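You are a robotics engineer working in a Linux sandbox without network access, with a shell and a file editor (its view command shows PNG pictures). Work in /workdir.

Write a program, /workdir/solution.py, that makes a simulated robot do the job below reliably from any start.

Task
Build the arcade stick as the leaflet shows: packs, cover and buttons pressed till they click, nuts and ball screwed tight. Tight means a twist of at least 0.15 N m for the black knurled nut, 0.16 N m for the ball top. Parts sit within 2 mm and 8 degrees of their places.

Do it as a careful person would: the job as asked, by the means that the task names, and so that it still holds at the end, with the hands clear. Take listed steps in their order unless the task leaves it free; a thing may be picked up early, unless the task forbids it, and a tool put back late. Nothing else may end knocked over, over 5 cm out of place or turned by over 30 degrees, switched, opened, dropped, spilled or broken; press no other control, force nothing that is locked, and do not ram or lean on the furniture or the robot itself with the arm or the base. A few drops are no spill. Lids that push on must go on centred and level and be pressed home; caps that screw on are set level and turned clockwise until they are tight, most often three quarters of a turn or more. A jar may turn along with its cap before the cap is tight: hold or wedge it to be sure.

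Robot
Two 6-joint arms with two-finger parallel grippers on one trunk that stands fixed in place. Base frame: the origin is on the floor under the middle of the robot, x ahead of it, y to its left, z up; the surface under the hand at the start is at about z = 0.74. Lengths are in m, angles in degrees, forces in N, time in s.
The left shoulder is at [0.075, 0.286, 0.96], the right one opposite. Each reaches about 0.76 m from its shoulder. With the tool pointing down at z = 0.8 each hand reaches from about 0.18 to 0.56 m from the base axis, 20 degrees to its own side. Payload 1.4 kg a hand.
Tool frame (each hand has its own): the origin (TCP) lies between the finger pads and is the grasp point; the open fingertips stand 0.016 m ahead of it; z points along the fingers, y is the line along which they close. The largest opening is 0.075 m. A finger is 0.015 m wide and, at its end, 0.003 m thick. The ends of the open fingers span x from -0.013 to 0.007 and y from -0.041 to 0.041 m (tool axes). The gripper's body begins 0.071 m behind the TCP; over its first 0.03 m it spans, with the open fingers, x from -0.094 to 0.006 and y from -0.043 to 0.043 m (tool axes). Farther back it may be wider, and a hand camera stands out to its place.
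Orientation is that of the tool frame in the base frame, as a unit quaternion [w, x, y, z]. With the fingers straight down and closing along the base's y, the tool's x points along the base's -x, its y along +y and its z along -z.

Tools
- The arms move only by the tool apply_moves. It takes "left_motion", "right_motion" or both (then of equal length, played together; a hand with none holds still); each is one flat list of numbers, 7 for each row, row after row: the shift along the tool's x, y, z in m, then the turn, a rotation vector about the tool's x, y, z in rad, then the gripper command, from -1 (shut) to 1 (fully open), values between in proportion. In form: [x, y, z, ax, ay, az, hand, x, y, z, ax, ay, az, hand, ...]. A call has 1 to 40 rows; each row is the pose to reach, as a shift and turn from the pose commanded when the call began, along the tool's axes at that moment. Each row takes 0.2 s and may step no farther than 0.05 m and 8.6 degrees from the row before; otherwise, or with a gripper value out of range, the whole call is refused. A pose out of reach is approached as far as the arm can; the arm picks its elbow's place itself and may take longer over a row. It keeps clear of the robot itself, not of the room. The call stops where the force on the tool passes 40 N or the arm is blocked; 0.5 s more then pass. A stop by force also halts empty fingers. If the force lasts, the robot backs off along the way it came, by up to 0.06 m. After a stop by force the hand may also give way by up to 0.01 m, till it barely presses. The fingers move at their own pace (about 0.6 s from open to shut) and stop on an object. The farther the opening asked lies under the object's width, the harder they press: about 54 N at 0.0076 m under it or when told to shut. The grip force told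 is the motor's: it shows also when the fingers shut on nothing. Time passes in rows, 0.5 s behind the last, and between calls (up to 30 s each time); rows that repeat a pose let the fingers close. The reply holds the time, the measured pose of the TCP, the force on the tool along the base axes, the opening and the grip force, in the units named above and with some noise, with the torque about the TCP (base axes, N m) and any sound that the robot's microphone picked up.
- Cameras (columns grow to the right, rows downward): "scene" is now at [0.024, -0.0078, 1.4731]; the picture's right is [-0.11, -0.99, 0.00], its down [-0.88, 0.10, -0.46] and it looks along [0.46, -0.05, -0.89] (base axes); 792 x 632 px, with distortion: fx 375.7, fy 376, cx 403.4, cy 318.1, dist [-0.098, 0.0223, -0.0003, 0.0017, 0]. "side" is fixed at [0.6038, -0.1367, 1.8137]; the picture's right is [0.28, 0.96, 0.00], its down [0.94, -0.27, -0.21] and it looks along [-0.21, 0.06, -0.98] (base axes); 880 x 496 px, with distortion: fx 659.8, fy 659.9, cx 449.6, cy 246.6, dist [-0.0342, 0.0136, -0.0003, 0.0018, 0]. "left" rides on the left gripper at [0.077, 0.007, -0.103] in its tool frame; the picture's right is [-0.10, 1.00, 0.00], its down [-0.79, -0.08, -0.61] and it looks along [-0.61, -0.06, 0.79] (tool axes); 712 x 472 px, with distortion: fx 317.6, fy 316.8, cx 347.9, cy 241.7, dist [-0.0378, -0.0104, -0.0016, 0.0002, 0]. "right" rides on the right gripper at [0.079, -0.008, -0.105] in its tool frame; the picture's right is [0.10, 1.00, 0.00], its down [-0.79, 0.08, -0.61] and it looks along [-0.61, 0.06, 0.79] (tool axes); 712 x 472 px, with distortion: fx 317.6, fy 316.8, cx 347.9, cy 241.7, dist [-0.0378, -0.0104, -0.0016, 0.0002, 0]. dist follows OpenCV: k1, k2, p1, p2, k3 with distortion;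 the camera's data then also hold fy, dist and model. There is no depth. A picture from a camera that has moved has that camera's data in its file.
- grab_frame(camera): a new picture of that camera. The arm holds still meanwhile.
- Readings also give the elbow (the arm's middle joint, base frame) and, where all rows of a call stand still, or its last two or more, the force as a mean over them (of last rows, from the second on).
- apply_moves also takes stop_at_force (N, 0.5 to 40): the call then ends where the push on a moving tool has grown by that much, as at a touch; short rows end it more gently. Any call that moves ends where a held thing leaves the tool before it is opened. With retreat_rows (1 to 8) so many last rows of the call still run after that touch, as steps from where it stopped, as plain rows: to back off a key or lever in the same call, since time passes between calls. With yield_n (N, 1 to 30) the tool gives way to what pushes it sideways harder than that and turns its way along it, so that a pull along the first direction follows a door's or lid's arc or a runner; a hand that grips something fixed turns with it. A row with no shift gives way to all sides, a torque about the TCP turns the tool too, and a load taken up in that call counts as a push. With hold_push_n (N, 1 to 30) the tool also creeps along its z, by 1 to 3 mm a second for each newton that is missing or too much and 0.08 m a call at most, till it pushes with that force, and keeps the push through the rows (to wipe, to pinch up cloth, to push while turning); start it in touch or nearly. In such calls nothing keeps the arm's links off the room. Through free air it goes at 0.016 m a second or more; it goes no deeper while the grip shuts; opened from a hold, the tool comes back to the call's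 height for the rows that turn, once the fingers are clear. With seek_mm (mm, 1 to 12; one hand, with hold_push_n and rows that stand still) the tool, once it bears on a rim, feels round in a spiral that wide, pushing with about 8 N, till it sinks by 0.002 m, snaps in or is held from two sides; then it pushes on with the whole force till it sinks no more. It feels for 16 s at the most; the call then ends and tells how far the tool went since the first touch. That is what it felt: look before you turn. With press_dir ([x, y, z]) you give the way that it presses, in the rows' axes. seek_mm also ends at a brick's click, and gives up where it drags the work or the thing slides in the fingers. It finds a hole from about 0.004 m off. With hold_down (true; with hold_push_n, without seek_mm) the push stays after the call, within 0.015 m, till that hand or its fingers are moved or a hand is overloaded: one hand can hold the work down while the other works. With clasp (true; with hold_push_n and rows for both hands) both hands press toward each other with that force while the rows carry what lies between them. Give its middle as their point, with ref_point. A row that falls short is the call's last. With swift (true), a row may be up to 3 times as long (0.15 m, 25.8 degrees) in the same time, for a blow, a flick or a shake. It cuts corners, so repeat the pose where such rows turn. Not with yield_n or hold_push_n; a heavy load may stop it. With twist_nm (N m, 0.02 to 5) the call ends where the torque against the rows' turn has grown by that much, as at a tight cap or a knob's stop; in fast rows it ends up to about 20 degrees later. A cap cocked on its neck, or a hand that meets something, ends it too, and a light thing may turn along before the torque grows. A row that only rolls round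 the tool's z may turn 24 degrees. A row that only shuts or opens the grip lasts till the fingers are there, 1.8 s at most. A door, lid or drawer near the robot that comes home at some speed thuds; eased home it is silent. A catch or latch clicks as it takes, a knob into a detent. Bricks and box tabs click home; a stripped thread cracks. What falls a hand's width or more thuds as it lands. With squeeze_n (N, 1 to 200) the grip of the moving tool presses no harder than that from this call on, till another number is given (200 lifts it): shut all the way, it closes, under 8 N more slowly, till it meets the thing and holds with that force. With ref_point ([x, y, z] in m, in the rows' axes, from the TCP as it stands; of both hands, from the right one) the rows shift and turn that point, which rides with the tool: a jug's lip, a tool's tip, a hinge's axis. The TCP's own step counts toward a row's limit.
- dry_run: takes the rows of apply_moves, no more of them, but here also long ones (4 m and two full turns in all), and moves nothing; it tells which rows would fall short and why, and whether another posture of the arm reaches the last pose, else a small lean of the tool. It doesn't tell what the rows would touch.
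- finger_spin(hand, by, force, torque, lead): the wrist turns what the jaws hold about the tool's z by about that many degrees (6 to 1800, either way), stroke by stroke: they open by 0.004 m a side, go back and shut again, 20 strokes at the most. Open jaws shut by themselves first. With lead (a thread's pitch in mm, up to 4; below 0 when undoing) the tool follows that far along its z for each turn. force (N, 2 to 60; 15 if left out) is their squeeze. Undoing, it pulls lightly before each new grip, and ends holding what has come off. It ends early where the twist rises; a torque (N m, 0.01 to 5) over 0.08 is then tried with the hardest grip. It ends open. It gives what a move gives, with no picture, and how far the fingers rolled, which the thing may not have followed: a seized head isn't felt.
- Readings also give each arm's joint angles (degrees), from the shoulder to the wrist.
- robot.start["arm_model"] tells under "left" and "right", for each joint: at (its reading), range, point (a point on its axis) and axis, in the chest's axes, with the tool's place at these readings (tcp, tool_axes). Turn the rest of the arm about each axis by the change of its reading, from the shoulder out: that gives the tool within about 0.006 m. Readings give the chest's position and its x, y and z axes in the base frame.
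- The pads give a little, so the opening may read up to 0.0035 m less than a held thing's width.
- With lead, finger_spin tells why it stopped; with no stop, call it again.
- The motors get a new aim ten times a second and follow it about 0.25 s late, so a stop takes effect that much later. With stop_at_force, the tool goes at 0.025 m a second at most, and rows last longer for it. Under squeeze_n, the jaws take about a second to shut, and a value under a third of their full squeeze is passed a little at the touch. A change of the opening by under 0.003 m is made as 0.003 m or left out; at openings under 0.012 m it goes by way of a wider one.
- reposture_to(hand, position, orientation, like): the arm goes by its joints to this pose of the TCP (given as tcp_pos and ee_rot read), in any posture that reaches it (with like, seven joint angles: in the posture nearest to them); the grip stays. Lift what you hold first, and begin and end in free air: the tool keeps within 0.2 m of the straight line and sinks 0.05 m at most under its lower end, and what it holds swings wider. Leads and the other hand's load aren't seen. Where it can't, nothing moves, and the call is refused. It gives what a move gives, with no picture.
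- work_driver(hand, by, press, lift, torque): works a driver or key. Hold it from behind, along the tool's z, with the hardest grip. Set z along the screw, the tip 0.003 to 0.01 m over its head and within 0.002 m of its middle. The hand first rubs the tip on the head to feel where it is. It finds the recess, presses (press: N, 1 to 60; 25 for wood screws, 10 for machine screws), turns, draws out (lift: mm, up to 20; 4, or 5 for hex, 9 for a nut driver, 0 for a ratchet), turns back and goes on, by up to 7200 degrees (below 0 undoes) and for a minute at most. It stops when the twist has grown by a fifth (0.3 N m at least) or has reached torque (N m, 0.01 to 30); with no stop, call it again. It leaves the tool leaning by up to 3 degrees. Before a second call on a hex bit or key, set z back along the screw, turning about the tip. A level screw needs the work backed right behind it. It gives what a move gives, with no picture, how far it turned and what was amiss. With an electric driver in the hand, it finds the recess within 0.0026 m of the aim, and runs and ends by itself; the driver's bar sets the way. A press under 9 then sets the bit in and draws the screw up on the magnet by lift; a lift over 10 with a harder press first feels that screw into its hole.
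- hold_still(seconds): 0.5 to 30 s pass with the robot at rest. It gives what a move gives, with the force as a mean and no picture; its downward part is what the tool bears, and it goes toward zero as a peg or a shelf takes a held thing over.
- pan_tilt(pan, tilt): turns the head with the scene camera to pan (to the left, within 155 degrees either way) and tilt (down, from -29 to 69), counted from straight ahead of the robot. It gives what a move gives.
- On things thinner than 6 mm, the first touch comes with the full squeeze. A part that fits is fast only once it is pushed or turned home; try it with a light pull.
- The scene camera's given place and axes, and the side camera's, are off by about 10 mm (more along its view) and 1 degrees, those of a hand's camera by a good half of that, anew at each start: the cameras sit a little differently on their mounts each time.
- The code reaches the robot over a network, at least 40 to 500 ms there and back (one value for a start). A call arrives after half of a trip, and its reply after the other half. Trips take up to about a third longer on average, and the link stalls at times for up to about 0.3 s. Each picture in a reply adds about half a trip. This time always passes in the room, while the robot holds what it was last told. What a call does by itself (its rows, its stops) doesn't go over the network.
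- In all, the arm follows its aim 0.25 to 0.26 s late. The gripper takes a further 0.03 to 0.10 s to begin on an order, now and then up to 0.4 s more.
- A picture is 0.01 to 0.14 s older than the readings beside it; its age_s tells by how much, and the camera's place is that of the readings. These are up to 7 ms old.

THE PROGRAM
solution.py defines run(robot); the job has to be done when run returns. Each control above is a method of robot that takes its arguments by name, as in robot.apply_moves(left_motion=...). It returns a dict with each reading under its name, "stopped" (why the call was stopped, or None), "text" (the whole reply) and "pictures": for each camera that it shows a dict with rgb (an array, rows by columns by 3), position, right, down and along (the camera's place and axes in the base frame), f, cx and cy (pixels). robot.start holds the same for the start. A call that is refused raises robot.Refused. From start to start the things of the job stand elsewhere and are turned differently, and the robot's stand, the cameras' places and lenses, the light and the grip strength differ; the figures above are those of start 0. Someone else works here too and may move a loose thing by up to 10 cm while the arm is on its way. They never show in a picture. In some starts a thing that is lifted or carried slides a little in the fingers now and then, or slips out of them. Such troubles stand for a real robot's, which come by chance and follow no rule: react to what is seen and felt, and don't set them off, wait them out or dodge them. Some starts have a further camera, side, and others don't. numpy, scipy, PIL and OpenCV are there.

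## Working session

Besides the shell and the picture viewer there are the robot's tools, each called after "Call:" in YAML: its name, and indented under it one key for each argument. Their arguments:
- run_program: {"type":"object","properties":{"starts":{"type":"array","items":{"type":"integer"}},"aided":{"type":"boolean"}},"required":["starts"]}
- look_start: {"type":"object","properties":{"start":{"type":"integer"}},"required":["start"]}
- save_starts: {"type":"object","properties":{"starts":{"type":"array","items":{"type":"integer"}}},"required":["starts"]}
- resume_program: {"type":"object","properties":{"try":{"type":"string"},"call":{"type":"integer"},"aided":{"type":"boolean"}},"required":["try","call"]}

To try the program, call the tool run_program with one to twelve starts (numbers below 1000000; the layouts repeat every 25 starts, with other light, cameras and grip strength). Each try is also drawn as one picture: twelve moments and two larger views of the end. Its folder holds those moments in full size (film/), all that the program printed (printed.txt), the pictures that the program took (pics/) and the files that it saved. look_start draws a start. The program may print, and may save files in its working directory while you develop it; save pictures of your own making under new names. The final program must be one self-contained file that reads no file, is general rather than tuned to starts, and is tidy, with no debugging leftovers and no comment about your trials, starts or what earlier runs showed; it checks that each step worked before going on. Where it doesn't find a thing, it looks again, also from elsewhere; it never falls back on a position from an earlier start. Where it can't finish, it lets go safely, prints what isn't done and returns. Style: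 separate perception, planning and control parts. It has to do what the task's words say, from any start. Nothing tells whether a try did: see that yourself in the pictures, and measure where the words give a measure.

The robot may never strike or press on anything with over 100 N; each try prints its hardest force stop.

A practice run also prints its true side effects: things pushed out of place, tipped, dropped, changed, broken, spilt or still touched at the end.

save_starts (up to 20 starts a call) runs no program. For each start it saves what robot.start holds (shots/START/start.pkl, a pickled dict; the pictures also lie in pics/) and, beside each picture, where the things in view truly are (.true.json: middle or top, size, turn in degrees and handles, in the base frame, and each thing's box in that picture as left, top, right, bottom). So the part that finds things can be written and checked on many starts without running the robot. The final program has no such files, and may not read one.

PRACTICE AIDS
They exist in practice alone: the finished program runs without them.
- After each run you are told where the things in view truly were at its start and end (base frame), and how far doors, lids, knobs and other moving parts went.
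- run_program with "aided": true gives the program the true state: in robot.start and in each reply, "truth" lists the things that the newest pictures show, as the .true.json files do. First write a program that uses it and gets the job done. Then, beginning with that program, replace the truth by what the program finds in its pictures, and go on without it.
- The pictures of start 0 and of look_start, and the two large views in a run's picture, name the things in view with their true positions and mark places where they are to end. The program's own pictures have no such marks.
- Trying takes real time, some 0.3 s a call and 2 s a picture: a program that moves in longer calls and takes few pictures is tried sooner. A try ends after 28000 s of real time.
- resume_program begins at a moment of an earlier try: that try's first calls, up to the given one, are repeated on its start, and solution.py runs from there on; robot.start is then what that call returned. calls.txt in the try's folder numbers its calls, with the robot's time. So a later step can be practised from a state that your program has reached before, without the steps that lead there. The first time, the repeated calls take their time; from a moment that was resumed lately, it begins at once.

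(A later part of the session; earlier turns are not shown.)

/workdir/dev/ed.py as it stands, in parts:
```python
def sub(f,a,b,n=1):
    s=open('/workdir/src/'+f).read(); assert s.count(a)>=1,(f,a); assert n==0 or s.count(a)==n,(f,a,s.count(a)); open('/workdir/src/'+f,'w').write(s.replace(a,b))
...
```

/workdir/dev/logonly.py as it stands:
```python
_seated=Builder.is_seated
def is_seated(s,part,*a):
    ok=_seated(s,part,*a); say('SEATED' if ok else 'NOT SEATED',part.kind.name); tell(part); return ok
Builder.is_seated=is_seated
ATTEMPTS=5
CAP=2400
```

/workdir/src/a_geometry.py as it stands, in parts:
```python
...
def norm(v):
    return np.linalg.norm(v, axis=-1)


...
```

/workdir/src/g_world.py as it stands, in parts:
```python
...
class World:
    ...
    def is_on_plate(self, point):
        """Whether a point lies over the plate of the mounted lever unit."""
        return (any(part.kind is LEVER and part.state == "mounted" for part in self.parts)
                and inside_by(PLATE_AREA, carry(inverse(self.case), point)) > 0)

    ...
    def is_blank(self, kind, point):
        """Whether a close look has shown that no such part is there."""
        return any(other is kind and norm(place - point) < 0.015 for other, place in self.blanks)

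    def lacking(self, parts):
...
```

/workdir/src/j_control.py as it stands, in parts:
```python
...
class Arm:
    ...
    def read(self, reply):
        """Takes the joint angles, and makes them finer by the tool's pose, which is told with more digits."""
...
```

```bash
cd /workdir; cat src/j_control.py; cat /tmp/t10.py; cat /tmp/t11.py
```

```text
# ======================================================================================================================
# Control
# ======================================================================================================================

STIFFNESS = np.array([80, 80, 80, 10, 10, 10]) * DEG
FRICTION = np.array([0.27, 0.9, 0.58, 0.66, 0.58, 0.38])
SAG = np.array([0.0, 0.15, 0.08, 0.06, 0.0, 0.02])
BACKLASH = 0.14
ROW_SHIFT, ROW_TURN, SWIFT_TURN, ROWS_PER_CALL = 0.048, 8.4, 20.0, 40
SHAKE = np.array([1, -1, 1, 1, 1, 1]) * FRICTION
FULL_SQUEEZE, GENTLE_SQUEEZE, MOST_PUSH, LIGHT_PULL = 200, 14, 31, 5.5
FREE_AIR = 0.93


def shaken(postures, first, last):
    """Aims that swing round the postures by some times the joints' friction, so that the joints don't stick."""
    swings = np.linspace(first, last, len(postures)) * (-1) ** np.arange(len(postures))
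    return postures - SAG + swings[:, None] * SHAKE


def settling(posture):
    """Aims that bring the joints to rest right on a posture."""
    return [*shaken(np.tile(posture, (10, 1)), 1.9, 0.7), posture - SAG]


class Mishap(Exception):
    """Something did not go as planned, and the step has to be taken up again."""


class OutOfReach(Mishap):
    """No hand can get to where it would have to be."""


class Arm:
    """Drives one arm by its joints. They are soft and they stick, so where they are differs from their aim."""

    def __init__(self, robot, hand):
        self.robot, self.hand, self.clicks, self.trouble = robot, hand, 0, None
        self.read(robot.start)
        self.aim, self.aim_known, self.opening_aim, self.travel = self.joints, False, FULL_OPENING, np.zeros(6)

    def read(self, reply):
        """Takes the joint angles, and makes them finer by the tool's pose, which is told with more digits."""
        rough = np.delete(reply[f"{self.hand}_joint angles"], 2)
        rotation = Rotation.from_quat(np.roll(reply[f"{self.hand}_ee_rot"], -1)).as_matrix()
        miss = offset_of(pose(rotation, reply[f"{self.hand}_tcp_pos"]), chain(self.hand, rough)[0])
        weights = np.repeat([1 / 3e-5, 1 / 6e-4], 3)
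        slopes = np.vstack([jacobian(self.hand, rough) * DEG * weights[:, None], np.eye(6) / 0.03])
        self.joints = rough + np.linalg.lstsq(slopes, np.r_[miss * weights, np.zeros(6)], rcond=None)[0]
        self.opening, self.force = reply[f"{self.hand}_gripper_width"], reply[f"{self.hand}_wrist_force"]
        self.reply = reply  # dev
        self.clicks += any(line.startswith("heard") and ("snap" in line or "click" in line)
                           for line in reply.get("text", "").splitlines())

    def rows(self, aims, openings, most_turn):
        """The aims with their openings, in steps that are short enough for a row."""
        rows = [np.r_[self.aim, self.opening_aim]]
        for aim, opening in zip(aims, openings):
            for count in itertools.count(1):
                steps = np.linspace(rows[-1][:6], aim, count + 1)
                tools = chain(self.hand, steps)[0]
                shifts, turns = gap(tools[:-1], tools[1:])
                if shifts.max() < ROW_SHIFT and max(turns.max(), 2 * abs(steps[1, 2] - steps[0, 2])) < most_turn:
                    break
            rows += [np.r_[step, np.clip(opening, 0, FULL_OPENING)] for step in steps[1:]]
        return np.array(rows[1:])

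    def play(self, aims, opening=None, **options):
        """Goes through the aims with one opening, or with one for each; tells whether it got to the end."""
        if not np.isfinite(aims).all():
            raise Mishap(f"a pose is out of the {self.hand} arm's reach")
        openings = np.broadcast_to(self.opening_aim if opening is None else opening, len(aims))
        rows = self.rows(aims, openings, SWIFT_TURN if options.get("swift") else ROW_TURN)
        for chunk in np.split(rows, range(ROWS_PER_CALL, len(rows), ROWS_PER_CALL)):
            steps = untwist(inverse(chain(self.hand, self.aim)[0]) @ chain(self.hand, chunk[:, :6])[0])
            motion, joints = np.c_[steps, 2 * chunk[:, 6] / FULL_OPENING - 1].ravel().tolist(), self.joints
            reply = self.robot.apply_moves(**{f"{self.hand}_motion": motion}, **options)
            self.read(reply)
            note("play", hand=self.hand, aims=chunk, joints=self.joints, options=options, text=self.reply["text"], stopped=self.reply["stopped"])  # dev
            self.aim, self.opening_aim = chunk[-1, :6], chunk[-1, 6]
            self.trouble = reply["stopped"] or "out of reach" * ("out of reach" in reply["text"])
            if self.trouble:
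                self.aim, self.aim_known = self.joints, False
                return False
            for aim in chunk[:, :6]:
                joints, before = np.clip(joints, aim - FRICTION, aim + FRICTION), joints
                self.travel = np.clip(self.travel + (joints - before) / BACKLASH, -1, 1)
        return True

    def follow(self, aims, opening=None, **options):
        if not self.play(aims, opening, **options):
            raise Mishap(f"the {self.hand} arm was stopped: {self.trouble}")

    def find_aim(self):
        """Aims at where the arm is. Rows build on the last aim, so that small errors add up; this command does not."""
        posture = np.clip(self.joints, JOINT_LIMITS[:, 0] + 1, JOINT_LIMITS[:, 1] - 1)
        tool = chain(self.hand, posture)[0]
        quaternion = np.roll(Rotation.from_matrix(tool[:3, :3]).as_quat(), 1)
        try:
            self.read(self.robot.reposture_to(hand=self.hand, position=place_of(tool).tolist(),
                                              orientation=quaternion.tolist(), like=np.insert(posture, 2, 0).tolist()))
        except self.robot.Refused as refusal:
            say("REFUSED", refusal)  # dev
            return
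        note("find_aim", hand=self.hand, aims=posture[None], joints=self.joints, text=self.reply["text"], stopped=self.reply["stopped"])  # dev
        self.aim, self.aim_known = posture, True

    def lead(self, postures):
        """The aims that pull the joints through the postures against their friction."""
        steps = np.diff(np.vstack([self.joints, postures]), axis=0)
        heading, aims = np.zeros(6), []
        for posture, step in zip(postures, steps):
            heading = np.clip(heading + step / 0.3, -1, 1)
            aims.append(posture - SAG + FRICTION * heading)
        return np.array(aims)

    def bearing(self, posture, force):
        """The aim at which the tool, held up at `posture`, pushes down with a force."""
        return posture - force * jacobian(self.hand, posture)[2] / STIFFNESS


class Hand:
    """An arm with its camera and its calibration: it moves the fingers to where they truly are to be."""

    def __init__(self, robot, name, world):
        self.robot, self.name, self.world = robot, name, world
        self.arm = Arm(robot, name)
        picture, tool = Picture(robot.start["pictures"][name]), chain(name, self.arm.joints)[0]
        self.calibration = Calibration(name, inverse(tool) @ picture.told)
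        self.calibration.add_fingers(picture, fit_fingers(picture, tool, self.arm.opening))
        self.planner = Planner(world, self.calibration)
        self.correction = np.eye(4)
        self.part, self.in_hand, self.surety, self.width = None, np.eye(4), 0.0, 0.0

    @property
    def tool(self):
        return self.correction @ self.calibration.tool(self.arm.joints, self.arm.travel)

    @property
    def load(self):
        """The pose of the held part."""
        return self.tool @ self.in_hand

    def joints_at(self, tools):
        return self.calibration.joints(inverse(self.correction) @ tools) - self.calibration.terms[12:18] * self.arm.travel

    def spheres(self, opening=0.0):
        spheres = hand_spheres(max(self.arm.opening, opening))
        if self.part is None:
            return spheres
        load = part_spheres(self.part.kind)
        return np.vstack([spheres, np.c_[carry(self.in_hand, load[:, :3]), load[:, 3]]])

    def hulls(self):
        return [carry(self.tool, hull) for hull in hand_hulls(self.arm.opening)]

    def look(self, case_in_doubt=False):
        """A picture with its camera's true pose. What it shows of the case also improves the calibration, unless the
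        case turns out to have been pushed."""
        arm, calibration, world = self.arm, self.calibration, self.world
        picture = Picture(self.robot.grab_frame(camera=self.name)["pictures"][self.name])
        self.correction = np.eye(4)
        picture.camera = self.tool @ calibration.mount()
        picture.free = picture.without(self.hulls(), 3)
        if self.part is not None:
            self.part.frame = self.load
        free = picture.without(world.hulls(unchecked=False, sunken=True), 4)
        fit = fit_case(picture, free, world.case) if len(calibration.sightings) > 2 else None
        if fit is None and len(calibration.sightings) < 6:
            fit = fit_case(picture, free, search_case(picture, free, world.case, 0.06, range(-6, 7, 3), (-0.015, 0, 0.015)))
        elif case_in_doubt:
            fit = fit_case(picture, picture.free, search_case(picture, picture.free, world.case, 0.06, range(-20, 21, 2)))
            pushed = fit and pushed_case(fit, world.case)
            if pushed is not None:
                world.move_case(pushed)
        predicted = picture.camera  # dev
        if fit is not None:
            camera, covariance = camera_from_case(picture, fit, world.case)
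            calibration.add_camera(arm.joints, arm.travel, camera, covariance)
            expected = self.tool @ calibration.mount()
            picture.camera = nudged(expected, POSE_NOISE @ np.linalg.solve(POSE_NOISE + covariance, offset_of(camera, expected)))
            self.correction = picture.camera @ inverse(expected)
        picture.tool = self.tool
        note("look", picture=picture, hand=self.name, joints=arm.joints, travel=arm.travel, predicted=predicted, opening=arm.opening, seen=fit and (camera, covariance, fit.support, fit.count))  # dev
        return picture

    # Moves ------------------------------------------------------------------------------------------------------------

    def go_by_joints(self, goal, opening=None):
        """A free move, over whatever lies between; it pauses at the corners so as not to cut them."""
        if not np.isfinite(goal).all():
            raise Mishap(f"a pose is out of the {self.name} arm's reach")
        if not self.arm.aim_known:
            self.arm.find_aim()
        self.correction = np.eye(4)
        self.world.raised_hands.pop(self.name, None)
        corners = self.planner.path(self.arm.joints, goal, self.spheres(opening or 0), self.part)
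        self.arm.follow(np.repeat(corners, 2, 0), opening, swift=self.part is None)

    def go(self, tool, opening=None):
        self.go_by_joints(self.calibration.joints(tool), opening)

    def approach(self, tool, height, opening=None):
        """A free move to that high over a pose, ready for fine work."""
        self.go_by_joints(self.planner.raised(self.calibration.joints(tool), height), opening)
        self.arm.find_aim()

    def is_parked(self):
        return abs(self.arm.joints - PARKED).max() < 5

    def park(self):
        if not self.is_parked():
            self.go_by_joints(PARKED)

    def glide(self, *goals, opening=None, step=7 * MM, settle=False):
        """A slow move in straight lines."""
        tools = [self.tool]
        for goal in goals:
            distance, angle = gap(tools[-1], goal)
            count = int(max(distance / step, angle / 5)) + 1
            tools += list(between(tools[-1], goal, np.arange(1, count + 1) / count))
        postures = self.joints_at(np.array(tools[1:]))
        aims = self.arm.lead(postures)
        self.arm.follow([*aims[:-1], *settling(postures[-1])] if settle else aims, opening)

    def come_down(self, tool, height, opening):
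        """Comes down to a pose from that high over it, and makes sure that the fingers have got there."""
        for goals in ([moved(tool, height * Z), tool], [tool], [tool]):
            self.glide(*goals, opening=opening, settle=True)
            miss = offset_of(self.tool, tool)[:3]
            say("at grasp", offset_of(self.tool, tool) / PU)  # dev
            if abs(miss[2]) < 1.5 * MM and norm(miss[:2]) < 2.5 * MM or norm(miss) > 8 * MM:
                break
            self.arm.find_aim()
        if max(norm(miss[:2]), miss[2], -miss[2] / 2) > 4 * MM:
            raise Mishap(f"something is in the way of the {self.name} hand")

    def rising(self, height):
        lifts = np.linspace(0, height, int(height / 0.012) + 2)[1:]
        return self.arm.lead(np.array([self.planner.raised(self.arm.joints, lift) for lift in lifts]))

    def rise(self, height=HOVER):
        self.arm.follow(self.rising(height))

    def grip(self, opening, **options):
        self.arm.play([self.arm.aim], opening, **options)

    # Handling a part --------------------------------------------------------------------------------------------------

    def pick(self, part, grasp):
        """Comes down from over a part, shuts on it, and lifts it."""
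        self.come_down(grasp.tool, 0.8 * HOVER, grasp.opening)
        in_hand = inverse(grasp.tool) @ part.frame
        in_hand = moved(in_hand, (carry(inverse(self.tool), place_of(part.frame)) - place_of(in_hand)) * [1, 0, 1])
        self.grip(0, squeeze_n=GENTLE_SQUEEZE if grasp.is_rough else FULL_SQUEEZE)
        say("gripped", self.arm.opening, self.arm.reply[self.name + "_grasp_force"], grasp.width)  # dev
        self.in_hand, self.surety, self.width, part.views = in_hand, 0.0, grasp.width, []
        if grasp.is_rough:
            self.width = max(self.arm.opening + 1.5 * MM, 9 * MM)
        if not self.has_width():
            self.grip(grasp.opening)
            raise Mishap(f"the fingers missed the {part.kind.name}")
        self.part, part.state = part, "held"
        self.rise()

    def has_width(self):
        return -4.5 * MM < self.arm.opening - self.width < 2.5 * MM

    def check_hold(self):
        """Looks at how the part sits between the fingers; tells whether that is much as it was thought to."""
        if not self.has_width():
            raise Mishap(f"the {self.part.kind.name} has left the fingers")
        before = self.in_hand
        self.in_hand, self.surety = fit_held(self.look(), self.part.kind, before, self.surety)
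        distance, angle = gap(before, self.in_hand)
        return distance < 3 * MM and angle < 5

    def let_go(self, state, frame):
        part, self.part = self.part, None
        part.state, part.frame = state, frame
        self.grip(self.width + 2 * RELEASE_GAP)

    def lower(self, frame, top, bottom):
        """Shakes the held part down from one height over `frame` to another, so that it finds its way in."""
        postures = self.joints_at(moved(frame, np.outer(np.linspace(top, bottom, 16), Z)) @ inverse(self.in_hand))
        self.arm.follow([postures[0], *shaken(np.vstack([postures[:1]] * 4 + [postures]), 1.6, 1.6),
                         postures[-1] + 0.5 * FRICTION * np.sign(postures[-1] - postures[0])])

    def push(self, least, clicks):
        """Pushes down harder and harder till the arm has heard more than so many clicks, and eases off."""
        arm, touch = self.arm, self.arm.joints
        start = self.tool  # dev
        for force in [*np.arange(least, MOST_PUSH - 2, 5), MOST_PUSH]:
            if arm.clicks > clicks or not arm.play(np.linspace(arm.aim, arm.bearing(touch, force), 4)[1:]):
                break
            say("push", force, offset_of(self.tool, start) / PU, arm.reply[self.name + "_wrist_force"])  # dev
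        arm.play(np.linspace(arm.aim, (touch + arm.joints) / 2, 5)[1:])

    def is_held_down(self):
        """Tries whether the held part is fast: pulls a little farther each time, till the hand rises or feels the pull."""
        arm, start, height = self.arm, self.arm.joints, self.tool[2, 3]
        arm.play(self.rising(10 * MM))
        for _ in range(4):
            if self.tool[2, 3] < height + 7 * MM and arm.force[2] > -LIGHT_PULL:
                arm.play([self.planner.raised(arm.aim, 4 * MM)])
        fast = self.tool[2, 3] < height + 7 * MM
        say("pull", (self.tool[2, 3] - height) / MM, self.arm.reply[self.name + "_wrist_force"])  # dev
        if fast:
            arm.play(np.linspace(arm.aim, start, 3)[1:])
        return fast

    def wind(self, tools):
        """Turns the held part through the poses under a light push."""
        self.arm.play([self.arm.bearing(aim, 3) for aim in self.arm.lead(self.joints_at(tools))])

    def stroke(self, tools, thread):
        """Goes back through the poses with the fingers open, shuts them, and turns.

        Gives the angle that the fingers turned, and whether the part withstood the twist.
        """
        arm, self.width = self.arm, thread.width * MM
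        arm.find_aim()
        postures = self.joints_at(tools[np.linspace(0, len(tools) - 1, len(tools) // 4 + 2).round().astype(int)])
        back = postures[norm(postures - arm.joints).argmin()::-1]
        going, turning = np.split(arm.lead(np.vstack([back, postures[[0, 0]], postures])), [len(back) + 3])
        arm.follow([arm.aim, *going], [self.width + 2 * STROKE_GAP] * len(going) + [0], swift=True, squeeze_n=thread.squeeze)
        if not self.has_width():
            raise Mishap("the fingers missed what they were to turn")
        start = offset_of(self.tool, tools[0])[:3] / MM  # dev
        through = arm.play(turning, swift=True, twist_nm=thread.twist)
        angle = STROKE_STEP * gap(tools, self.tool)[1].argmin()
        say("stroke", angle, through, "lag", arm.aim - arm.joints, arm.reply[self.name + "_ft_torque"], arm.reply[self.name + "_wrist_force"], arm.opening, start, offset_of(self.tool, tools[-1])[:3] / MM)  # dev
        return angle, not through

    def recover(self):
        """Gets clear after a mishap. A part that is no longer between the fingers will have to be looked for."""
        if self.part is not None:
            self.grip(0, squeeze_n=FULL_SQUEEZE)
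            if not self.has_width():
                self.part.frame = self.load
                self.world.lose(self.part)
                self.part = None
        if self.part is None:
            self.grip(self.arm.opening + 2 * RELEASE_GAP)
        self.arm.play(self.rising(np.clip(FREE_AIR - self.tool[2, 3], 0, 0.045)))
exec(open('dev/state.py').read())
import re
for d in sorted(glob.glob('runs/0[12][18]_start3[6-8]*'))[int(sys.argv[1])::int(sys.argv[2])]:
    if '378' in d: continue
    S=open(d+'/say.txt').read().splitlines(); marks=[(int(s.split()[0]),int(s.split()[3])) for s in S if '=====' in s]
    r=Run(d); out=[]
    wide=[l['call'] for l in r.looks if l['seen'] and abs(norm(place_of(l['camera'])-place_of([x for x in r.L if x['tag']=='case'][0]['case']))-.27)<.025 and l['call']>140]
    for c in wide[:3]:
        step=[k for cc,k in marks if cc<=c][-1]; _,W,PL=state(d,c,step+1); W.parts=[p for p in W.parts if p.state=='mounted']; base=list(W.parts)
        find_parts(W,r.pic(c),[NUT,WASHER,SLEEVE,BUTTONS['white']],.3)
        out+=['%d:%s %.2f'%(step,p.kind.name,p.support) for p in W.parts if p not in base and W.inside_case(place_of(p.frame))>0]
    print(d[-3:],len(wide),out,flush=True)
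exec(open('dev/state.py').read())
for d in sorted(glob.glob('runs/0[12][18]_start3[6-8]*'))[int(sys.argv[1])::int(sys.argv[2])]:
    if '378' in d: continue
    S=open(d+'/say.txt').read().splitlines(); marks=[(int(s.split()[0]),int(s.split()[3])) for s in S if '=====' in s]
    r=Run(d); out=[]; rng=np.random.default_rng(1)
    for c in [int(s.split()[0]) for s in S if ' SEATED ' in s][:4]:
        step=[k for cc,k in marks if cc<c][-1]; _,W,PL=state(d,c,step+1); base=[p for p in W.parts if p.state=='mounted']; W.parts=list(base); pic=r.pic(c)
        find_parts(W,pic,[NUT,SLEEVE],.15); ph=[p for p in W.parts if p not in base and W.inside_case(place_of(p.frame))>0]
        for k in (NUT,SLEEVE): ph.append(Part(k,W.resting(k,UPRIGHT,carry(W.case,np.array([-.028+rng.uniform(-.04,.04),.092+rng.uniform(-.025,.025),0])))))
        ov=Overview(W,pic)
        for p in ph:
            W.parts=base+[p]; identify(ov,p); out.append((round(p.support,2),step,p.kind.name[:5],c))
    print(d[-3:],len(out),[(float(a),*b) for a,*b in sorted(out)[::-1][:3]],flush=True)
```

```bash
cd /workdir; cat > /tmp/e1.py <<'EOF'
exec(open('dev/ed.py').read())
sub('g_world.py','''        """Whether a close look has shown that no such part is there."""
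        return any(other is kind and norm(place - point) < 0.015 for other, place in self.blanks)
''','''        """Whether a close look has shown that no such part is there, or it is the bright plate that passes for one."""
        return (any(other is kind and norm(place - point) < 0.015 for other, place in self.blanks)
                or kind.colour == "white" and self.is_on_plate(point))
''')
EOF
python3 /tmp/e1.py; grep -n "Kind(" src/d_things.py | cut -c1-170; python3 dev/build.py dev/logonly.py; time python3 dev/fake.py 1 | tail -5; time bash dev/p2.sh /tmp/t10.py | tail -30
```

```text
126:    return Kind(f"{colour} button", colour, Shape(pieces, tint=TINTS[colour]), grasps, 24, [UPRIGHT, turn(Y, 85), UPSIDE_DOWN])
135:    return Kind(name, colour, shape, grasps, 1, [UPRIGHT, ON_SIDE, inverse(ON_SIDE), UPSIDE_DOWN], stripe)
145:COVER = Kind("bay cover", "black", Shape([block(120.6, 41.8, -7, 6.9)], spacing=4),
147:LEVER = Kind("lever unit", "grey",
151:NUT = Kind("knurled nut", "black",
156:SLEEVE = Kind("shaft sleeve", "white", Shape([rod(6.85, -14.5, 14.5)], [bore(4.8, 14.5), bore(4.8, -14.5, -1)]),
160:WASHER = Kind("dust washer", "black", Shape([rod(19, -1, 1)], [mark(circle(16) * 7.5, 1, 0 * BRIGHT)]),
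162:BALL = Kind("ball top", "red", Shape([ball(BALL_RADIUS, -17.1)], tint=TINTS["red"]),
2705 lines
345 606s END cpu 8
The arcade stick is built.
362 14 []
363 9 ['6:knurled nut 0.65']
364 18 []
365 12 []
366 22 ['6:knurled nut 0.50']
367 9 []
368 10 []
369 13 []
370 15 ['5:white button 0.45', '5:shaft sleeve 0.64', '5:white button 0.48', '5:dust washer 0.47', '5:shaft sleeve 0.35']
371 11 ['4:white button 0.37']
372 12 []
373 19 []
374 9 []
375 15 []
376 11 []
377 24 []
379 14 ['5:white button 0.31', '5:dust washer 0.54']
380 10 []
381 7 []
382 11 ['5:knurled nut 0.45']
383 20 []
384 10 []
385 22 ['4:white button 0.41']
real	0m7.766s
user	0m8.133s
sys	0m0.322s

real	0m44.797s
user	1m24.944s
sys	0m0.544s
```

Call:
run_program:
  starts: [386,387,388,389,390,391,392,393,394,395,396,397]
  aided: true

```text
start 386: the program ran to its end; ended at 1546 s after 726 calls; force stops 0; side effects: none; picture: runs/022_start386/film.png
truly, at the start (base frame, m): lever unit middle [0.495, 0.275, 0.782], turned -90.0 degrees; shaft sleeve middle [0.324, 0.214, 0.762], turned 127.0 degrees; dust washer middle [0.385, 0.315, 0.758], turned -90.0 degrees; battery pack middle [0.468, 0.44, 0.755], turned 137.0 degrees; encoder module middle [0.382, 0.44, 0.754], turned -3.0 degrees; bay cover middle [0.302, 0.366, 0.755], turned -70.0 degrees; black knurled nut middle [0.267, 0.116, 0.75], turned -119.0 degrees; black knurled nut middle [0.28, 0.195, 0.755], turned -67.0 degrees; ball top middle [0.687, 0.333, 0.757], turned -152.0 degrees; small white button middle [0.375, -0.289, 0.762], turned -64.0 degrees; small orange button middle [0.449, -0.215, 0.762], turned -3.0 degrees; small white button middle [0.394, -0.153, 0.762], turned 167.0 degrees;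 large red button middle [0.507, -0.144, 0.762], turned 44.0 degrees; large yellow button middle [0.306, -0.307, 0.762], turned 40.0 degrees; large green button middle [0.295, -0.061, 0.762], turned -135.0 degrees; large blue button middle [0.33, -0.133, 0.762], turned -2.0 degrees
truly, at the end (base frame, m): lever unit middle [0.423, 0.152, 0.806], turned -90.0 degrees; shaft sleeve middle [0.423, 0.152, 0.815], turned 155.0 degrees; dust washer middle [0.423, 0.152, 0.802], turned -85.0 degrees; battery pack middle [0.512, 0.163, 0.799], turned -90.0 degrees; encoder module middle [0.512, 0.108, 0.799], turned -90.0 degrees; bay cover middle [0.512, 0.137, 0.805], turned -90.0 degrees; black knurled nut middle [0.38, 0.152, 0.808], turned 54.0 degrees; black knurled nut middle [0.464, 0.152, 0.808], turned -39.0 degrees; ball top middle [0.423, 0.152, 0.85], turned -144.0 degrees; small white button middle [0.513, -0.059, 0.792], turned 52.0 degrees; small orange button middle [0.513, -0.022, 0.792], turned 91.0 degrees; small white button middle [0.513, 0.015, 0.792], turned 175.0 degrees; large red button middle [0.423, -0.022, 0.792], turned 68.0 degrees; large yellow button middle [0.417, -0.059, 0.792], turned 93.0 degrees; large green button middle [0.461, -0.022, 0.792], turned 159.0 degrees; large blue button middle [0.455, -0.059, 0.792], turned 124.0 degrees
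The arcade stick is built.

start 387: the program ran to its end; ended at 1647 s after 803 calls; force stops 0; side effects: none; picture: runs/022_start387/film.png
truly, at the start (base frame, m): lever unit middle [0.545, 0.175, 0.782], turned -90.0 degrees; shaft sleeve middle [0.452, 0.345, 0.746], turned -180.0 degrees; dust washer middle [0.435, 0.215, 0.758], turned -90.0 degrees; battery pack middle [0.584, 0.288, 0.757], turned -108.0 degrees; encoder module middle [0.497, 0.27, 0.757], turned -90.0 degrees; bay cover middle [0.37, 0.24, 0.755], turned -90.0 degrees; black knurled nut middle [0.317, -0.119, 0.75], turned 76.0 degrees; black knurled nut middle [0.317, 0.095, 0.75], turned 90.0 degrees; ball top middle [0.433, 0.285, 0.765], turned -90.0 degrees; small white button middle [0.44, -0.256, 0.762], turned -87.0 degrees; small orange button middle [0.434, -0.355, 0.762], turned 153.0 degrees; small white button middle [0.579, -0.248, 0.762], turned 124.0 degrees; large red button middle [0.332, -0.051, 0.762], turned -18.0 degrees; large yellow button middle [0.591, -0.31, 0.762], turned -178.0 degrees; large green button middle [0.346, 0.028, 0.762], turned -163.0 degrees; large blue button middle [0.407, -0.441, 0.756], turned -5.0 degrees
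truly, at the end (base frame, m): lever unit middle [0.472, 0.052, 0.806], turned -90.0 degrees; shaft sleeve middle [0.473, 0.052, 0.815], turned 157.0 degrees; dust washer middle [0.473, 0.052, 0.802], turned -102.0 degrees; battery pack middle [0.563, 0.064, 0.799], turned -90.0 degrees; encoder module middle [0.563, 0.009, 0.799], turned -90.0 degrees; bay cover middle [0.563, 0.038, 0.805], turned -90.0 degrees; black knurled nut middle [0.431, 0.052, 0.808], turned -74.0 degrees; black knurled nut middle [0.515, 0.053, 0.808], turned 150.0 degrees; ball top middle [0.472, 0.052, 0.85], turned -128.0 degrees; small white button middle [0.563, -0.084, 0.792], turned 5.0 degrees; small orange button middle [0.563, -0.121, 0.792], turned -89.0 degrees; small white button middle [0.563, -0.158, 0.792], turned -180.0 degrees; large red button middle [0.497, -0.047, 0.792], turned -113.0 degrees; large yellow button middle [0.511, -0.084, 0.792], turned -157.0 degrees; large green button middle [0.511, -0.121, 0.792], turned 141.0 degrees; large blue button middle [0.473, -0.085, 0.792], turned 75.0 degrees
mishap: the left arm was stopped: stopped in row 3 (left hand): the held thing left the tool; the commanded pose is now the measured one
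mishap: the green button is no longer where it was
The arcade stick is built.

start 388: the program ran to its end; ended at 1457 s after 730 calls; force stops 0; side effects: none; picture: runs/022_start388/film.png
truly, at the start (base frame, m): lever unit middle [0.445, 0.225, 0.782], turned -90.0 degrees; shaft sleeve middle [0.282, -0.017, 0.762], turned -81.0 degrees; dust washer middle [0.335, 0.265, 0.758], turned -90.0 degrees; battery pack middle [0.463, 0.369, 0.757], turned -146.0 degrees; encoder module middle [0.219, 0.367, 0.755], turned -64.0 degrees; bay cover middle [0.257, 0.264, 0.755], turned -87.0 degrees; black knurled nut middle [0.253, -0.203, 0.755], turned -7.0 degrees; black knurled nut middle [0.25, -0.01, 0.755], turned -1.0 degrees; ball top middle [0.498, 0.309, 0.765], turned -166.0 degrees; small white button middle [0.479, -0.35, 0.762], turned 42.0 degrees; small orange button middle [0.559, -0.334, 0.753], turned 90.0 degrees; small white button middle [0.435, -0.184, 0.762], turned -166.0 degrees; large red button middle [0.255, -0.061, 0.762], turned -148.0 degrees; large yellow button middle [0.309, -0.379, 0.759], turned 24.0 degrees; large green button middle [0.246, -0.352, 0.762], turned 76.0 degrees; large blue button middle [0.299, -0.297, 0.762], turned -173.0 degrees
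truly, at the end (base frame, m): lever unit middle [0.372, 0.103, 0.806], turned -89.0 degrees; shaft sleeve middle [0.373, 0.103, 0.815], turned -54.0 degrees; dust washer middle [0.373, 0.102, 0.802], turned -79.0 degrees; battery pack middle [0.462, 0.114, 0.799], turned -90.0 degrees; encoder module middle [0.462, 0.059, 0.799], turned -90.0 degrees; bay cover middle [0.462, 0.088, 0.805], turned -90.0 degrees; black knurled nut middle [0.33, 0.102, 0.808], turned 59.0 degrees; black knurled nut middle [0.414, 0.103, 0.808], turned 71.0 degrees; ball top middle [0.372, 0.103, 0.85], turned 125.0 degrees; small white button middle [0.463, -0.108, 0.792], turned -77.0 degrees; small orange button middle [0.463, -0.071, 0.792], turned -114.0 degrees; small white button middle [0.463, -0.034, 0.792], turned -110.0 degrees; large red button middle [0.397, 0.003, 0.792], turned -63.0 degrees; large yellow button middle [0.367, -0.108, 0.792], turned 169.0 degrees; large green button middle [0.411, -0.071, 0.792], turned -144.0 degrees; large blue button middle [0.405, -0.108, 0.792], turned -98.0 degrees
The arcade stick is built.

start 389: the program ran to its end; ended at 2017 s after 979 calls; force stops 0; side effects: none; picture: runs/022_start389/film.png
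truly, at the start (base frame, m): lever unit middle [0.595, 0.125, 0.782], turned -90.0 degrees; shaft sleeve middle [0.465, 0.092, 0.762], turned 81.0 degrees; dust washer middle [0.485, 0.165, 0.758], turned -90.0 degrees; battery pack middle [0.639, 0.267, 0.757], turned 21.0 degrees; encoder module middle [0.577, 0.247, 0.757], turned -106.0 degrees; bay cover middle [0.42, 0.19, 0.755], turned -90.0 degrees; black knurled nut middle [0.425, -0.106, 0.755], turned -59.0 degrees; black knurled nut middle [0.496, -0.285, 0.755], turned -15.0 degrees; ball top middle [0.4, 0.084, 0.765], turned -56.0 degrees; small white button middle [0.438, -0.456, 0.762], turned -170.0 degrees; small orange button middle [0.601, -0.417, 0.762], turned -107.0 degrees; small white button middle [0.546, -0.406, 0.762], turned 67.0 degrees; large red button middle [0.397, -0.363, 0.762], turned -31.0 degrees; large yellow button middle [0.544, -0.474, 0.758], turned 115.0 degrees; large green button middle [0.575, -0.351, 0.762], turned 62.0 degrees; large blue button middle [0.689, -0.418, 0.758], turned 130.0 degrees
truly, at the end (base frame, m): lever unit middle [0.521, 0.002, 0.806], turned -90.0 degrees; shaft sleeve middle [0.521, 0.002, 0.815], turned 99.0 degrees; dust washer middle [0.522, 0.001, 0.802], turned -46.0 degrees; battery pack middle [0.611, 0.014, 0.799], turned -90.0 degrees; encoder module middle [0.611, -0.041, 0.799], turned -90.0 degrees; bay cover middle [0.611, -0.012, 0.805], turned -90.0 degrees; black knurled nut middle [0.563, 0.003, 0.808], turned -123.0 degrees; black knurled nut middle [0.479, 0.002, 0.808], turned 60.0 degrees; ball top middle [0.521, 0.002, 0.85], turned -84.0 degrees; small white button middle [0.612, -0.208, 0.792], turned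 15.0 degrees; small orange button middle [0.612, -0.171, 0.792], turned -108.0 degrees; small white button middle [0.612, -0.134, 0.792], turned -171.0 degrees; large red button middle [0.522, -0.171, 0.792], turned -6.0 degrees; large yellow button middle [0.516, -0.209, 0.792], turned -125.0 degrees; large green button middle [0.508, -0.098, 0.792], turned -63.0 degrees; large blue button middle [0.522, -0.134, 0.792], turned 116.0 degrees
mishap: the ball top did not go in
mishap: the ball top did not go in
mishap: the orange button did not go in
The arcade stick is built.

start 390: the program ran to its end; ended at 1610 s after 706 calls; force stops 0; side effects: none; picture: runs/022_start390/film.png
truly, at the start (base frame, m): lever unit middle [0.495, 0.225, 0.782], turned -90.0 degrees; shaft sleeve middle [0.457, 0.277, 0.762], turned -125.0 degrees; dust washer middle [0.385, 0.265, 0.758], turned -90.0 degrees; battery pack middle [0.51, 0.32, 0.757], turned 90.0 degrees; encoder module middle [0.558, 0.386, 0.756], turned -116.0 degrees; bay cover middle [0.289, 0.351, 0.755], turned -78.0 degrees; black knurled nut middle [0.266, 0.046, 0.748], turned -156.0 degrees; black knurled nut middle [0.298, -0.008, 0.755], turned 84.0 degrees; ball top middle [0.451, 0.444, 0.757], turned 45.0 degrees; small white button middle [0.283, -0.305, 0.762], turned -85.0 degrees; small orange button middle [0.435, -0.342, 0.762], turned 150.0 degrees; small white button middle [0.571, -0.319, 0.762], turned -108.0 degrees; large red button middle [0.394, -0.225, 0.762], turned -41.0 degrees; large yellow button middle [0.316, -0.075, 0.762], turned -5.0 degrees; large green button middle [0.305, -0.248, 0.762], turned -98.0 degrees; large blue button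 middle [0.262, -0.087, 0.758], turned -98.0 degrees
truly, at the end (base frame, m): lever unit middle [0.422, 0.102, 0.806], turned -89.0 degrees; shaft sleeve middle [0.422, 0.102, 0.815], turned -148.0 degrees; dust washer middle [0.421, 0.102, 0.802], turned -89.0 degrees; battery pack middle [0.512, 0.114, 0.799], turned -89.0 degrees; encoder module middle [0.512, 0.059, 0.799], turned -90.0 degrees; bay cover middle [0.512, 0.088, 0.805], turned 90.0 degrees; black knurled nut middle [0.38, 0.102, 0.808], turned 177.0 degrees; black knurled nut middle [0.464, 0.102, 0.808], turned -157.0 degrees; ball top middle [0.422, 0.102, 0.85], turned 1.0 degrees; small white button middle [0.513, -0.108, 0.792], turned -157.0 degrees; small orange button middle [0.513, -0.071, 0.792], turned -79.0 degrees; small white button middle [0.512, -0.034, 0.792], turned -29.0 degrees; large red button middle [0.446, 0.002, 0.792], turned 150.0 degrees; large yellow button middle [0.46, -0.035, 0.792], turned 33.0 degrees; large green button middle [0.408, 0.002, 0.792], turned -145.0 degrees; large blue button middle [0.455, -0.109, 0.792], turned -106.0 degrees
The arcade stick is built.

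start 391: the program ran to its end; ended at 1324 s after 668 calls; force stops 0; side effects: none; picture: runs/022_start391/film.png
truly, at the start (base frame, m): lever unit middle [0.495, 0.175, 0.782], turned -90.0 degrees; shaft sleeve middle [0.496, 0.246, 0.762], turned -172.0 degrees; dust washer middle [0.385, 0.215, 0.758], turned -90.0 degrees; battery pack middle [0.477, 0.34, 0.754], turned -20.0 degrees; encoder module middle [0.447, 0.27, 0.757], turned -90.0 degrees; bay cover middle [0.352, 0.331, 0.755], turned 113.0 degrees; black knurled nut middle [0.321, 0.219, 0.755], turned -180.0 degrees; black knurled nut middle [0.316, 0.151, 0.755], turned 64.0 degrees; ball top middle [0.298, 0.064, 0.765], turned -2.0 degrees; small white button middle [0.453, -0.318, 0.762], turned -21.0 degrees; small orange button middle [0.281, -0.108, 0.762], turned 53.0 degrees; small white button middle [0.301, -0.306, 0.762], turned 11.0 degrees; large red button middle [0.312, -0.165, 0.762], turned -122.0 degrees; large yellow button middle [0.297, -0.224, 0.762], turned 109.0 degrees; large green button middle [0.511, -0.424, 0.758], turned 12.0 degrees; large blue button middle [0.333, -0.424, 0.758], turned 171.0 degrees
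truly, at the end (base frame, m): lever unit middle [0.422, 0.053, 0.806], turned -89.0 degrees; shaft sleeve middle [0.423, 0.052, 0.815], turned 177.0 degrees; dust washer middle [0.423, 0.052, 0.802], turned -86.0 degrees; battery pack middle [0.513, 0.064, 0.799], turned -90.0 degrees; encoder module middle [0.513, 0.009, 0.799], turned -90.0 degrees; bay cover middle [0.513, 0.038, 0.805], turned -90.0 degrees; black knurled nut middle [0.381, 0.053, 0.808], turned 82.0 degrees; black knurled nut middle [0.465, 0.053, 0.808], turned 134.0 degrees; ball top middle [0.422, 0.053, 0.85], turned -85.0 degrees; small white button middle [0.513, -0.084, 0.792], turned 144.0 degrees; small orange button middle [0.513, -0.121, 0.792], turned -139.0 degrees; small white button middle [0.513, -0.158, 0.792], turned 89.0 degrees; large red button middle [0.447, -0.047, 0.792], turned -63.0 degrees; large yellow button middle [0.461, -0.084, 0.792], turned -137.0 degrees; large green button middle [0.409, -0.047, 0.792], turned 76.0 degrees; large blue button middle [0.423, -0.084, 0.792], turned -133.0 degrees
The arcade stick is built.

start 392: the program ran to its end; ended at 1618 s after 805 calls; force stops 0; side effects: none; picture: runs/022_start392/film.png
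truly, at the start (base frame, m): lever unit middle [0.495, 0.125, 0.782], turned -90.0 degrees; shaft sleeve middle [0.453, 0.205, 0.762], turned -10.0 degrees; dust washer middle [0.385, 0.165, 0.758], turned -90.0 degrees; battery pack middle [0.539, 0.238, 0.757], turned -91.0 degrees; encoder module middle [0.454, 0.257, 0.757], turned -100.0 degrees; bay cover middle [0.32, 0.19, 0.755], turned -90.0 degrees; black knurled nut middle [0.3, -0.219, 0.755], turned -88.0 degrees; black knurled nut middle [0.314, -0.177, 0.755], turned -9.0 degrees; ball top middle [0.383, 0.235, 0.765], turned -90.0 degrees; small white button middle [0.417, -0.282, 0.762], turned 54.0 degrees; small orange button middle [0.569, -0.343, 0.762], turned -116.0 degrees; small white button middle [0.518, -0.436, 0.762], turned -5.0 degrees; large red button middle [0.455, -0.353, 0.762], turned -90.0 degrees; large yellow button middle [0.288, -0.344, 0.762], turned -80.0 degrees; large green button middle [0.52, -0.29, 0.762], turned -90.0 degrees; large blue button middle [0.609, -0.453, 0.756], turned 93.0 degrees
truly, at the end (base frame, m): lever unit middle [0.423, 0.002, 0.806], turned 91.0 degrees; shaft sleeve middle [0.423, 0.002, 0.815], turned 116.0 degrees; dust washer middle [0.423, 0.001, 0.802], turned -134.0 degrees; battery pack middle [0.513, 0.013, 0.799], turned -90.0 degrees; encoder module middle [0.513, -0.042, 0.799], turned -90.0 degrees; bay cover middle [0.513, -0.013, 0.805], turned -90.0 degrees; black knurled nut middle [0.381, 0.002, 0.808], turned -70.0 degrees; black knurled nut middle [0.465, 0.002, 0.808], turned -55.0 degrees; ball top middle [0.423, 0.002, 0.85], turned -131.0 degrees; small white button middle [0.513, -0.135, 0.792], turned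 -95.0 degrees; small orange button middle [0.513, -0.172, 0.792], turned -114.0 degrees; small white button middle [0.513, -0.209, 0.792], turned 36.0 degrees; large red button middle [0.423, -0.172, 0.792], turned 7.0 degrees; large yellow button middle [0.417, -0.209, 0.792], turned -25.0 degrees; large green button middle [0.461, -0.172, 0.792], turned 33.0 degrees; large blue button middle [0.455, -0.209, 0.792], turned -146.0 degrees
mishap: the left arm was stopped: stopped in row 3 (left hand): the held thing left the tool; the commanded pose is now the measured one
mishap: the blue button did not go in
The arcade stick is built.

start 393: the program ran to its end; ended at 1407 s after 726 calls; force stops 0; side effects: none; picture: runs/022_start393/film.png
truly, at the start (base frame, m): lever unit middle [0.445, 0.325, 0.782], turned -90.0 degrees; shaft sleeve middle [0.27, 0.502, 0.746], turned 7.0 degrees; dust washer middle [0.335, 0.365, 0.758], turned -90.0 degrees; battery pack middle [0.454, 0.402, 0.757], turned 41.0 degrees; encoder module middle [0.442, 0.489, 0.755], turned 23.0 degrees; bay cover middle [0.272, 0.355, 0.755], turned -82.0 degrees; black knurled nut middle [0.261, -0.097, 0.755], turned 144.0 degrees; black knurled nut middle [0.266, 0.265, 0.755], turned 154.0 degrees; ball top middle [0.333, 0.435, 0.765], turned -90.0 degrees; small white button middle [0.232, -0.043, 0.762], turned -95.0 degrees; small orange button middle [0.367, -0.163, 0.762], turned 16.0 degrees; small white button middle [0.35, -0.083, 0.762], turned 177.0 degrees; large red button middle [0.245, 0.09, 0.762], turned -30.0 degrees; large yellow button middle [0.338, -0.25, 0.762], turned 120.0 degrees; large green button middle [0.445, -0.208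, 0.762], turned 59.0 degrees; large blue button middle [0.308, -0.159, 0.762], turned -10.0 degrees
truly, at the end (base frame, m): lever unit middle [0.373, 0.203, 0.806], turned -90.0 degrees; shaft sleeve middle [0.373, 0.202, 0.815], turned -121.0 degrees; dust washer middle [0.373, 0.202, 0.802], turned -164.0 degrees; battery pack middle [0.462, 0.213, 0.799], turned -90.0 degrees; encoder module middle [0.462, 0.158, 0.799], turned -90.0 degrees; bay cover middle [0.462, 0.187, 0.805], turned -90.0 degrees; black knurled nut middle [0.414, 0.202, 0.808], turned -154.0 degrees; black knurled nut middle [0.33, 0.202, 0.808], turned 11.0 degrees; ball top middle [0.373, 0.203, 0.85], turned 157.0 degrees; small white button middle [0.463, -0.009, 0.792], turned -95.0 degrees; small orange button middle [0.463, 0.028, 0.792], turned -165.0 degrees; small white button middle [0.463, 0.065, 0.792], turned 56.0 degrees; large red button middle [0.396, 0.102, 0.792], turned -30.0 degrees; large yellow button middle [0.367, -0.009, 0.792], turned -134.0 degrees; large green button middle [0.411, 0.028, 0.792], turned 21.0 degrees; large blue button middle [0.405, -0.009, 0.792], turned 98.0 degrees
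The arcade stick is built.

start 394: the program ran to its end; ended at 1483 s after 705 calls; force stops 0; side effects: none; picture: runs/022_start394/film.png
truly, at the start (base frame, m): lever unit middle [0.545, 0.175, 0.782], turned -90.0 degrees; shaft sleeve middle [0.361, -0.133, 0.762], turned -73.0 degrees; dust washer middle [0.435, 0.215, 0.758], turned -90.0 degrees; battery pack middle [0.587, 0.258, 0.757], turned 131.0 degrees; encoder module middle [0.489, 0.291, 0.757], turned -93.0 degrees; bay cover middle [0.37, 0.24, 0.755], turned -90.0 degrees; black knurled nut middle [0.316, 0.185, 0.749], turned -155.0 degrees; black knurled nut middle [0.313, 0.257, 0.749], turned 44.0 degrees; ball top middle [0.433, 0.285, 0.765], turned -90.0 degrees; small white button middle [0.369, -0.355, 0.762], turned -111.0 degrees; small orange button middle [0.555, -0.236, 0.762], turned 38.0 degrees; small white button middle [0.372, -0.183, 0.762], turned 141.0 degrees; large red button middle [0.372, -0.436, 0.756], turned -11.0 degrees; large yellow button middle [0.584, -0.297, 0.762], turned -29.0 degrees; large green button middle [0.359, -0.072, 0.762], turned 0.0 degrees; large blue button middle [0.529, -0.285, 0.762], turned 178.0 degrees
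truly, at the end (base frame, m): lever unit middle [0.472, 0.052, 0.806], turned 90.0 degrees; shaft sleeve middle [0.472, 0.052, 0.815], turned -3.0 degrees; dust washer middle [0.472, 0.052, 0.802], turned 10.0 degrees; battery pack middle [0.563, 0.063, 0.799], turned -90.0 degrees; encoder module middle [0.563, 0.008, 0.799], turned -90.0 degrees; bay cover middle [0.563, 0.037, 0.805], turned -90.0 degrees; black knurled nut middle [0.515, 0.052, 0.808], turned -87.0 degrees; black knurled nut middle [0.431, 0.052, 0.808], turned 91.0 degrees; ball top middle [0.472, 0.052, 0.85], turned -146.0 degrees; small white button middle [0.563, -0.159, 0.792], turned -165.0 degrees; small orange button middle [0.563, -0.122, 0.792], turned 53.0 degrees; small white button middle [0.563, -0.085, 0.792], turned 173.0 degrees; large red button middle [0.473, -0.122, 0.792], turned 79.0 degrees; large yellow button middle [0.511, -0.085, 0.792], turned -3.0 degrees; large green button middle [0.511, -0.122, 0.792], turned -58.0 degrees; large blue button middle [0.505, -0.159, 0.792], turned -18.0 degrees
The arcade stick is built.

start 395: the program ran to its end; ended at 1616 s after 716 calls; force stops 0; side effects: none; picture: runs/022_start395/film.png
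truly, at the start (base frame, m): lever unit middle [0.545, 0.275, 0.782], turned -90.0 degrees; shaft sleeve middle [0.555, 0.326, 0.762], turned 8.0 degrees; dust washer middle [0.435, 0.315, 0.758], turned -90.0 degrees; battery pack middle [0.56, 0.37, 0.757], turned 90.0 degrees; encoder module middle [0.504, 0.42, 0.757], turned 6.0 degrees; bay cover middle [0.347, 0.341, 0.755], turned -75.0 degrees; black knurled nut middle [0.327, 0.139, 0.755], turned -104.0 degrees; black knurled nut middle [0.359, -0.086, 0.755], turned 175.0 degrees; ball top middle [0.328, 0.213, 0.765], turned 141.0 degrees; small white button middle [0.666, -0.285, 0.753], turned 149.0 degrees; small orange button middle [0.352, 0.063, 0.762], turned 111.0 degrees; small white button middle [0.353, -0.219, 0.762], turned 85.0 degrees; large red button middle [0.373, -0.282, 0.762], turned -113.0 degrees; large yellow button middle [0.449, -0.224, 0.762], turned 91.0 degrees; large green button middle [0.587, -0.134, 0.762], turned 61.0 degrees; large blue button middle [0.367, -0.13, 0.762], turned -171.0 degrees
truly, at the end (base frame, m): lever unit middle [0.472, 0.152, 0.806], turned -90.0 degrees; shaft sleeve middle [0.473, 0.152, 0.815], turned 155.0 degrees; dust washer middle [0.473, 0.152, 0.802], turned -137.0 degrees; battery pack middle [0.563, 0.163, 0.799], turned -90.0 degrees; encoder module middle [0.563, 0.108, 0.799], turned -90.0 degrees; bay cover middle [0.563, 0.137, 0.805], turned 90.0 degrees; black knurled nut middle [0.515, 0.152, 0.808], turned -12.0 degrees; black knurled nut middle [0.431, 0.152, 0.808], turned 131.0 degrees; ball top middle [0.472, 0.152, 0.85], turned 72.0 degrees; small white button middle [0.563, -0.059, 0.792], turned -100.0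 degrees; small orange button middle [0.563, -0.022, 0.792], turned 30.0 degrees; small white button middle [0.563, 0.015, 0.792], turned 29.0 degrees; large red button middle [0.497, 0.052, 0.792], turned 16.0 degrees; large yellow button middle [0.511, 0.015, 0.792], turned 179.0 degrees; large green button middle [0.511, -0.022, 0.792], turned 84.0 degrees; large blue button middle [0.505, -0.059, 0.792], turned 117.0 degrees
The arcade stick is built.

start 396: the program ran to its end; ended at 1810 s after 812 calls; force stops 0; side effects: none; picture: runs/022_start396/film.png
truly, at the start (base frame, m): lever unit middle [0.545, 0.175, 0.782], turned -90.0 degrees; shaft sleeve middle [0.641, 0.209, 0.746], turned 92.0 degrees; dust washer middle [0.435, 0.215, 0.758], turned -90.0 degrees; battery pack middle [0.594, 0.335, 0.756], turned 134.0 degrees; encoder module middle [0.503, 0.308, 0.757], turned 142.0 degrees; bay cover middle [0.354, 0.258, 0.755], turned -94.0 degrees; black knurled nut middle [0.337, -0.044, 0.755], turned -129.0 degrees; black knurled nut middle [0.447, 0.329, 0.755], turned -48.0 degrees; ball top middle [0.371, 0.128, 0.765], turned -171.0 degrees; small white button middle [0.354, -0.287, 0.762], turned 81.0 degrees; small orange button middle [0.435, -0.255, 0.762], turned -78.0 degrees; small white button middle [0.409, -0.397, 0.762], turned 7.0 degrees; large red button middle [0.659, -0.296, 0.756], turned 119.0 degrees; large yellow button middle [0.458, -0.4, 0.762], turned -9.0 degrees; large green button middle [0.447, -0.324, 0.762], turned 119.0 degrees; large blue button middle [0.339, -0.375, 0.762], turned 95.0 degrees
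truly, at the end (base frame, m): lever unit middle [0.472, 0.052, 0.806], turned 90.0 degrees; shaft sleeve middle [0.473, 0.051, 0.815], turned 25.0 degrees; dust washer middle [0.473, 0.052, 0.802], turned 103.0 degrees; battery pack middle [0.563, 0.063, 0.799], turned -90.0 degrees; encoder module middle [0.563, 0.008, 0.799], turned -90.0 degrees; bay cover middle [0.563, 0.037, 0.805], turned -90.0 degrees; black knurled nut middle [0.515, 0.052, 0.808], turned -146.0 degrees; black knurled nut middle [0.431, 0.052, 0.808], turned 99.0 degrees; ball top middle [0.472, 0.052, 0.85], turned 108.0 degrees; small white button middle [0.563, -0.085, 0.792], turned 9.0 degrees; small orange button middle [0.563, -0.122, 0.792], turned -4.0 degrees; small white button middle [0.563, -0.159, 0.792], turned 23.0 degrees; large red button middle [0.473, -0.122, 0.792], turned -154.0 degrees; large yellow button middle [0.511, -0.085, 0.792], turned 79.0 degrees; large green button middle [0.459, -0.048, 0.792], turned -151.0 degrees; large blue button middle [0.473, -0.085, 0.792], turned 140.0 degrees
mishap: the fingers missed the battery pack
mishap: the ball top did not go in
The arcade stick is built.

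start 397: the program ran to its end; ended at 1383 s after 673 calls; force stops 0; side effects: none; picture: runs/022_start397/film.png
truly, at the start (base frame, m): lever unit middle [0.574, 0.202, 0.782], turned -3.0 degrees; shaft sleeve middle [0.318, 0.186, 0.755], turned 115.0 degrees; dust washer middle [0.435, 0.215, 0.758], turned -90.0 degrees; battery pack middle [0.587, 0.312, 0.757], turned -53.0 degrees; encoder module middle [0.493, 0.314, 0.757], turned 0.0 degrees; bay cover middle [0.37, 0.24, 0.755], turned -90.0 degrees; black knurled nut middle [0.338, -0.233, 0.755], turned 177.0 degrees; black knurled nut middle [0.373, -0.036, 0.755], turned 168.0 degrees; ball top middle [0.433, 0.285, 0.765], turned -90.0 degrees; small white button middle [0.497, -0.408, 0.762], turned 85.0 degrees; small orange button middle [0.43, -0.299, 0.762], turned 83.0 degrees; small white button middle [0.371, -0.112, 0.762], turned 78.0 degrees; large red button middle [0.355, -0.296, 0.762], turned -28.0 degrees; large yellow button middle [0.59, -0.245, 0.762], turned 162.0 degrees; large green button middle [0.499, -0.356, 0.762], turned 29.0 degrees; large blue button middle [0.447, -0.227, 0.762], turned -148.0 degrees
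truly, at the end (base frame, m): lever unit middle [0.473, 0.052, 0.806], turned -90.0 degrees; shaft sleeve middle [0.473, 0.052, 0.815], turned -105.0 degrees; dust washer middle [0.473, 0.052, 0.802], turned -77.0 degrees; battery pack middle [0.563, 0.063, 0.799], turned -90.0 degrees; encoder module middle [0.563, 0.008, 0.799], turned -90.0 degrees; bay cover middle [0.563, 0.037, 0.805], turned -90.0 degrees; black knurled nut middle [0.431, 0.052, 0.808], turned -66.0 degrees; black knurled nut middle [0.515, 0.052, 0.808], turned -149.0 degrees; ball top middle [0.473, 0.052, 0.85], turned -84.0 degrees; small white button middle [0.563, -0.159, 0.792], turned -77.0 degrees; small orange button middle [0.563, -0.122, 0.792], turned -99.0 degrees; small white button middle [0.563, -0.085, 0.792], turned -108.0 degrees; large red button middle [0.497, -0.048, 0.792], turned 171.0 degrees; large yellow button middle [0.511, -0.085, 0.792], turned -170.0 degrees; large green button middle [0.459, -0.048, 0.792], turned 13.0 degrees; large blue button middle [0.505, -0.159, 0.792], turned -152.0 degrees
The arcade stick is built.
```

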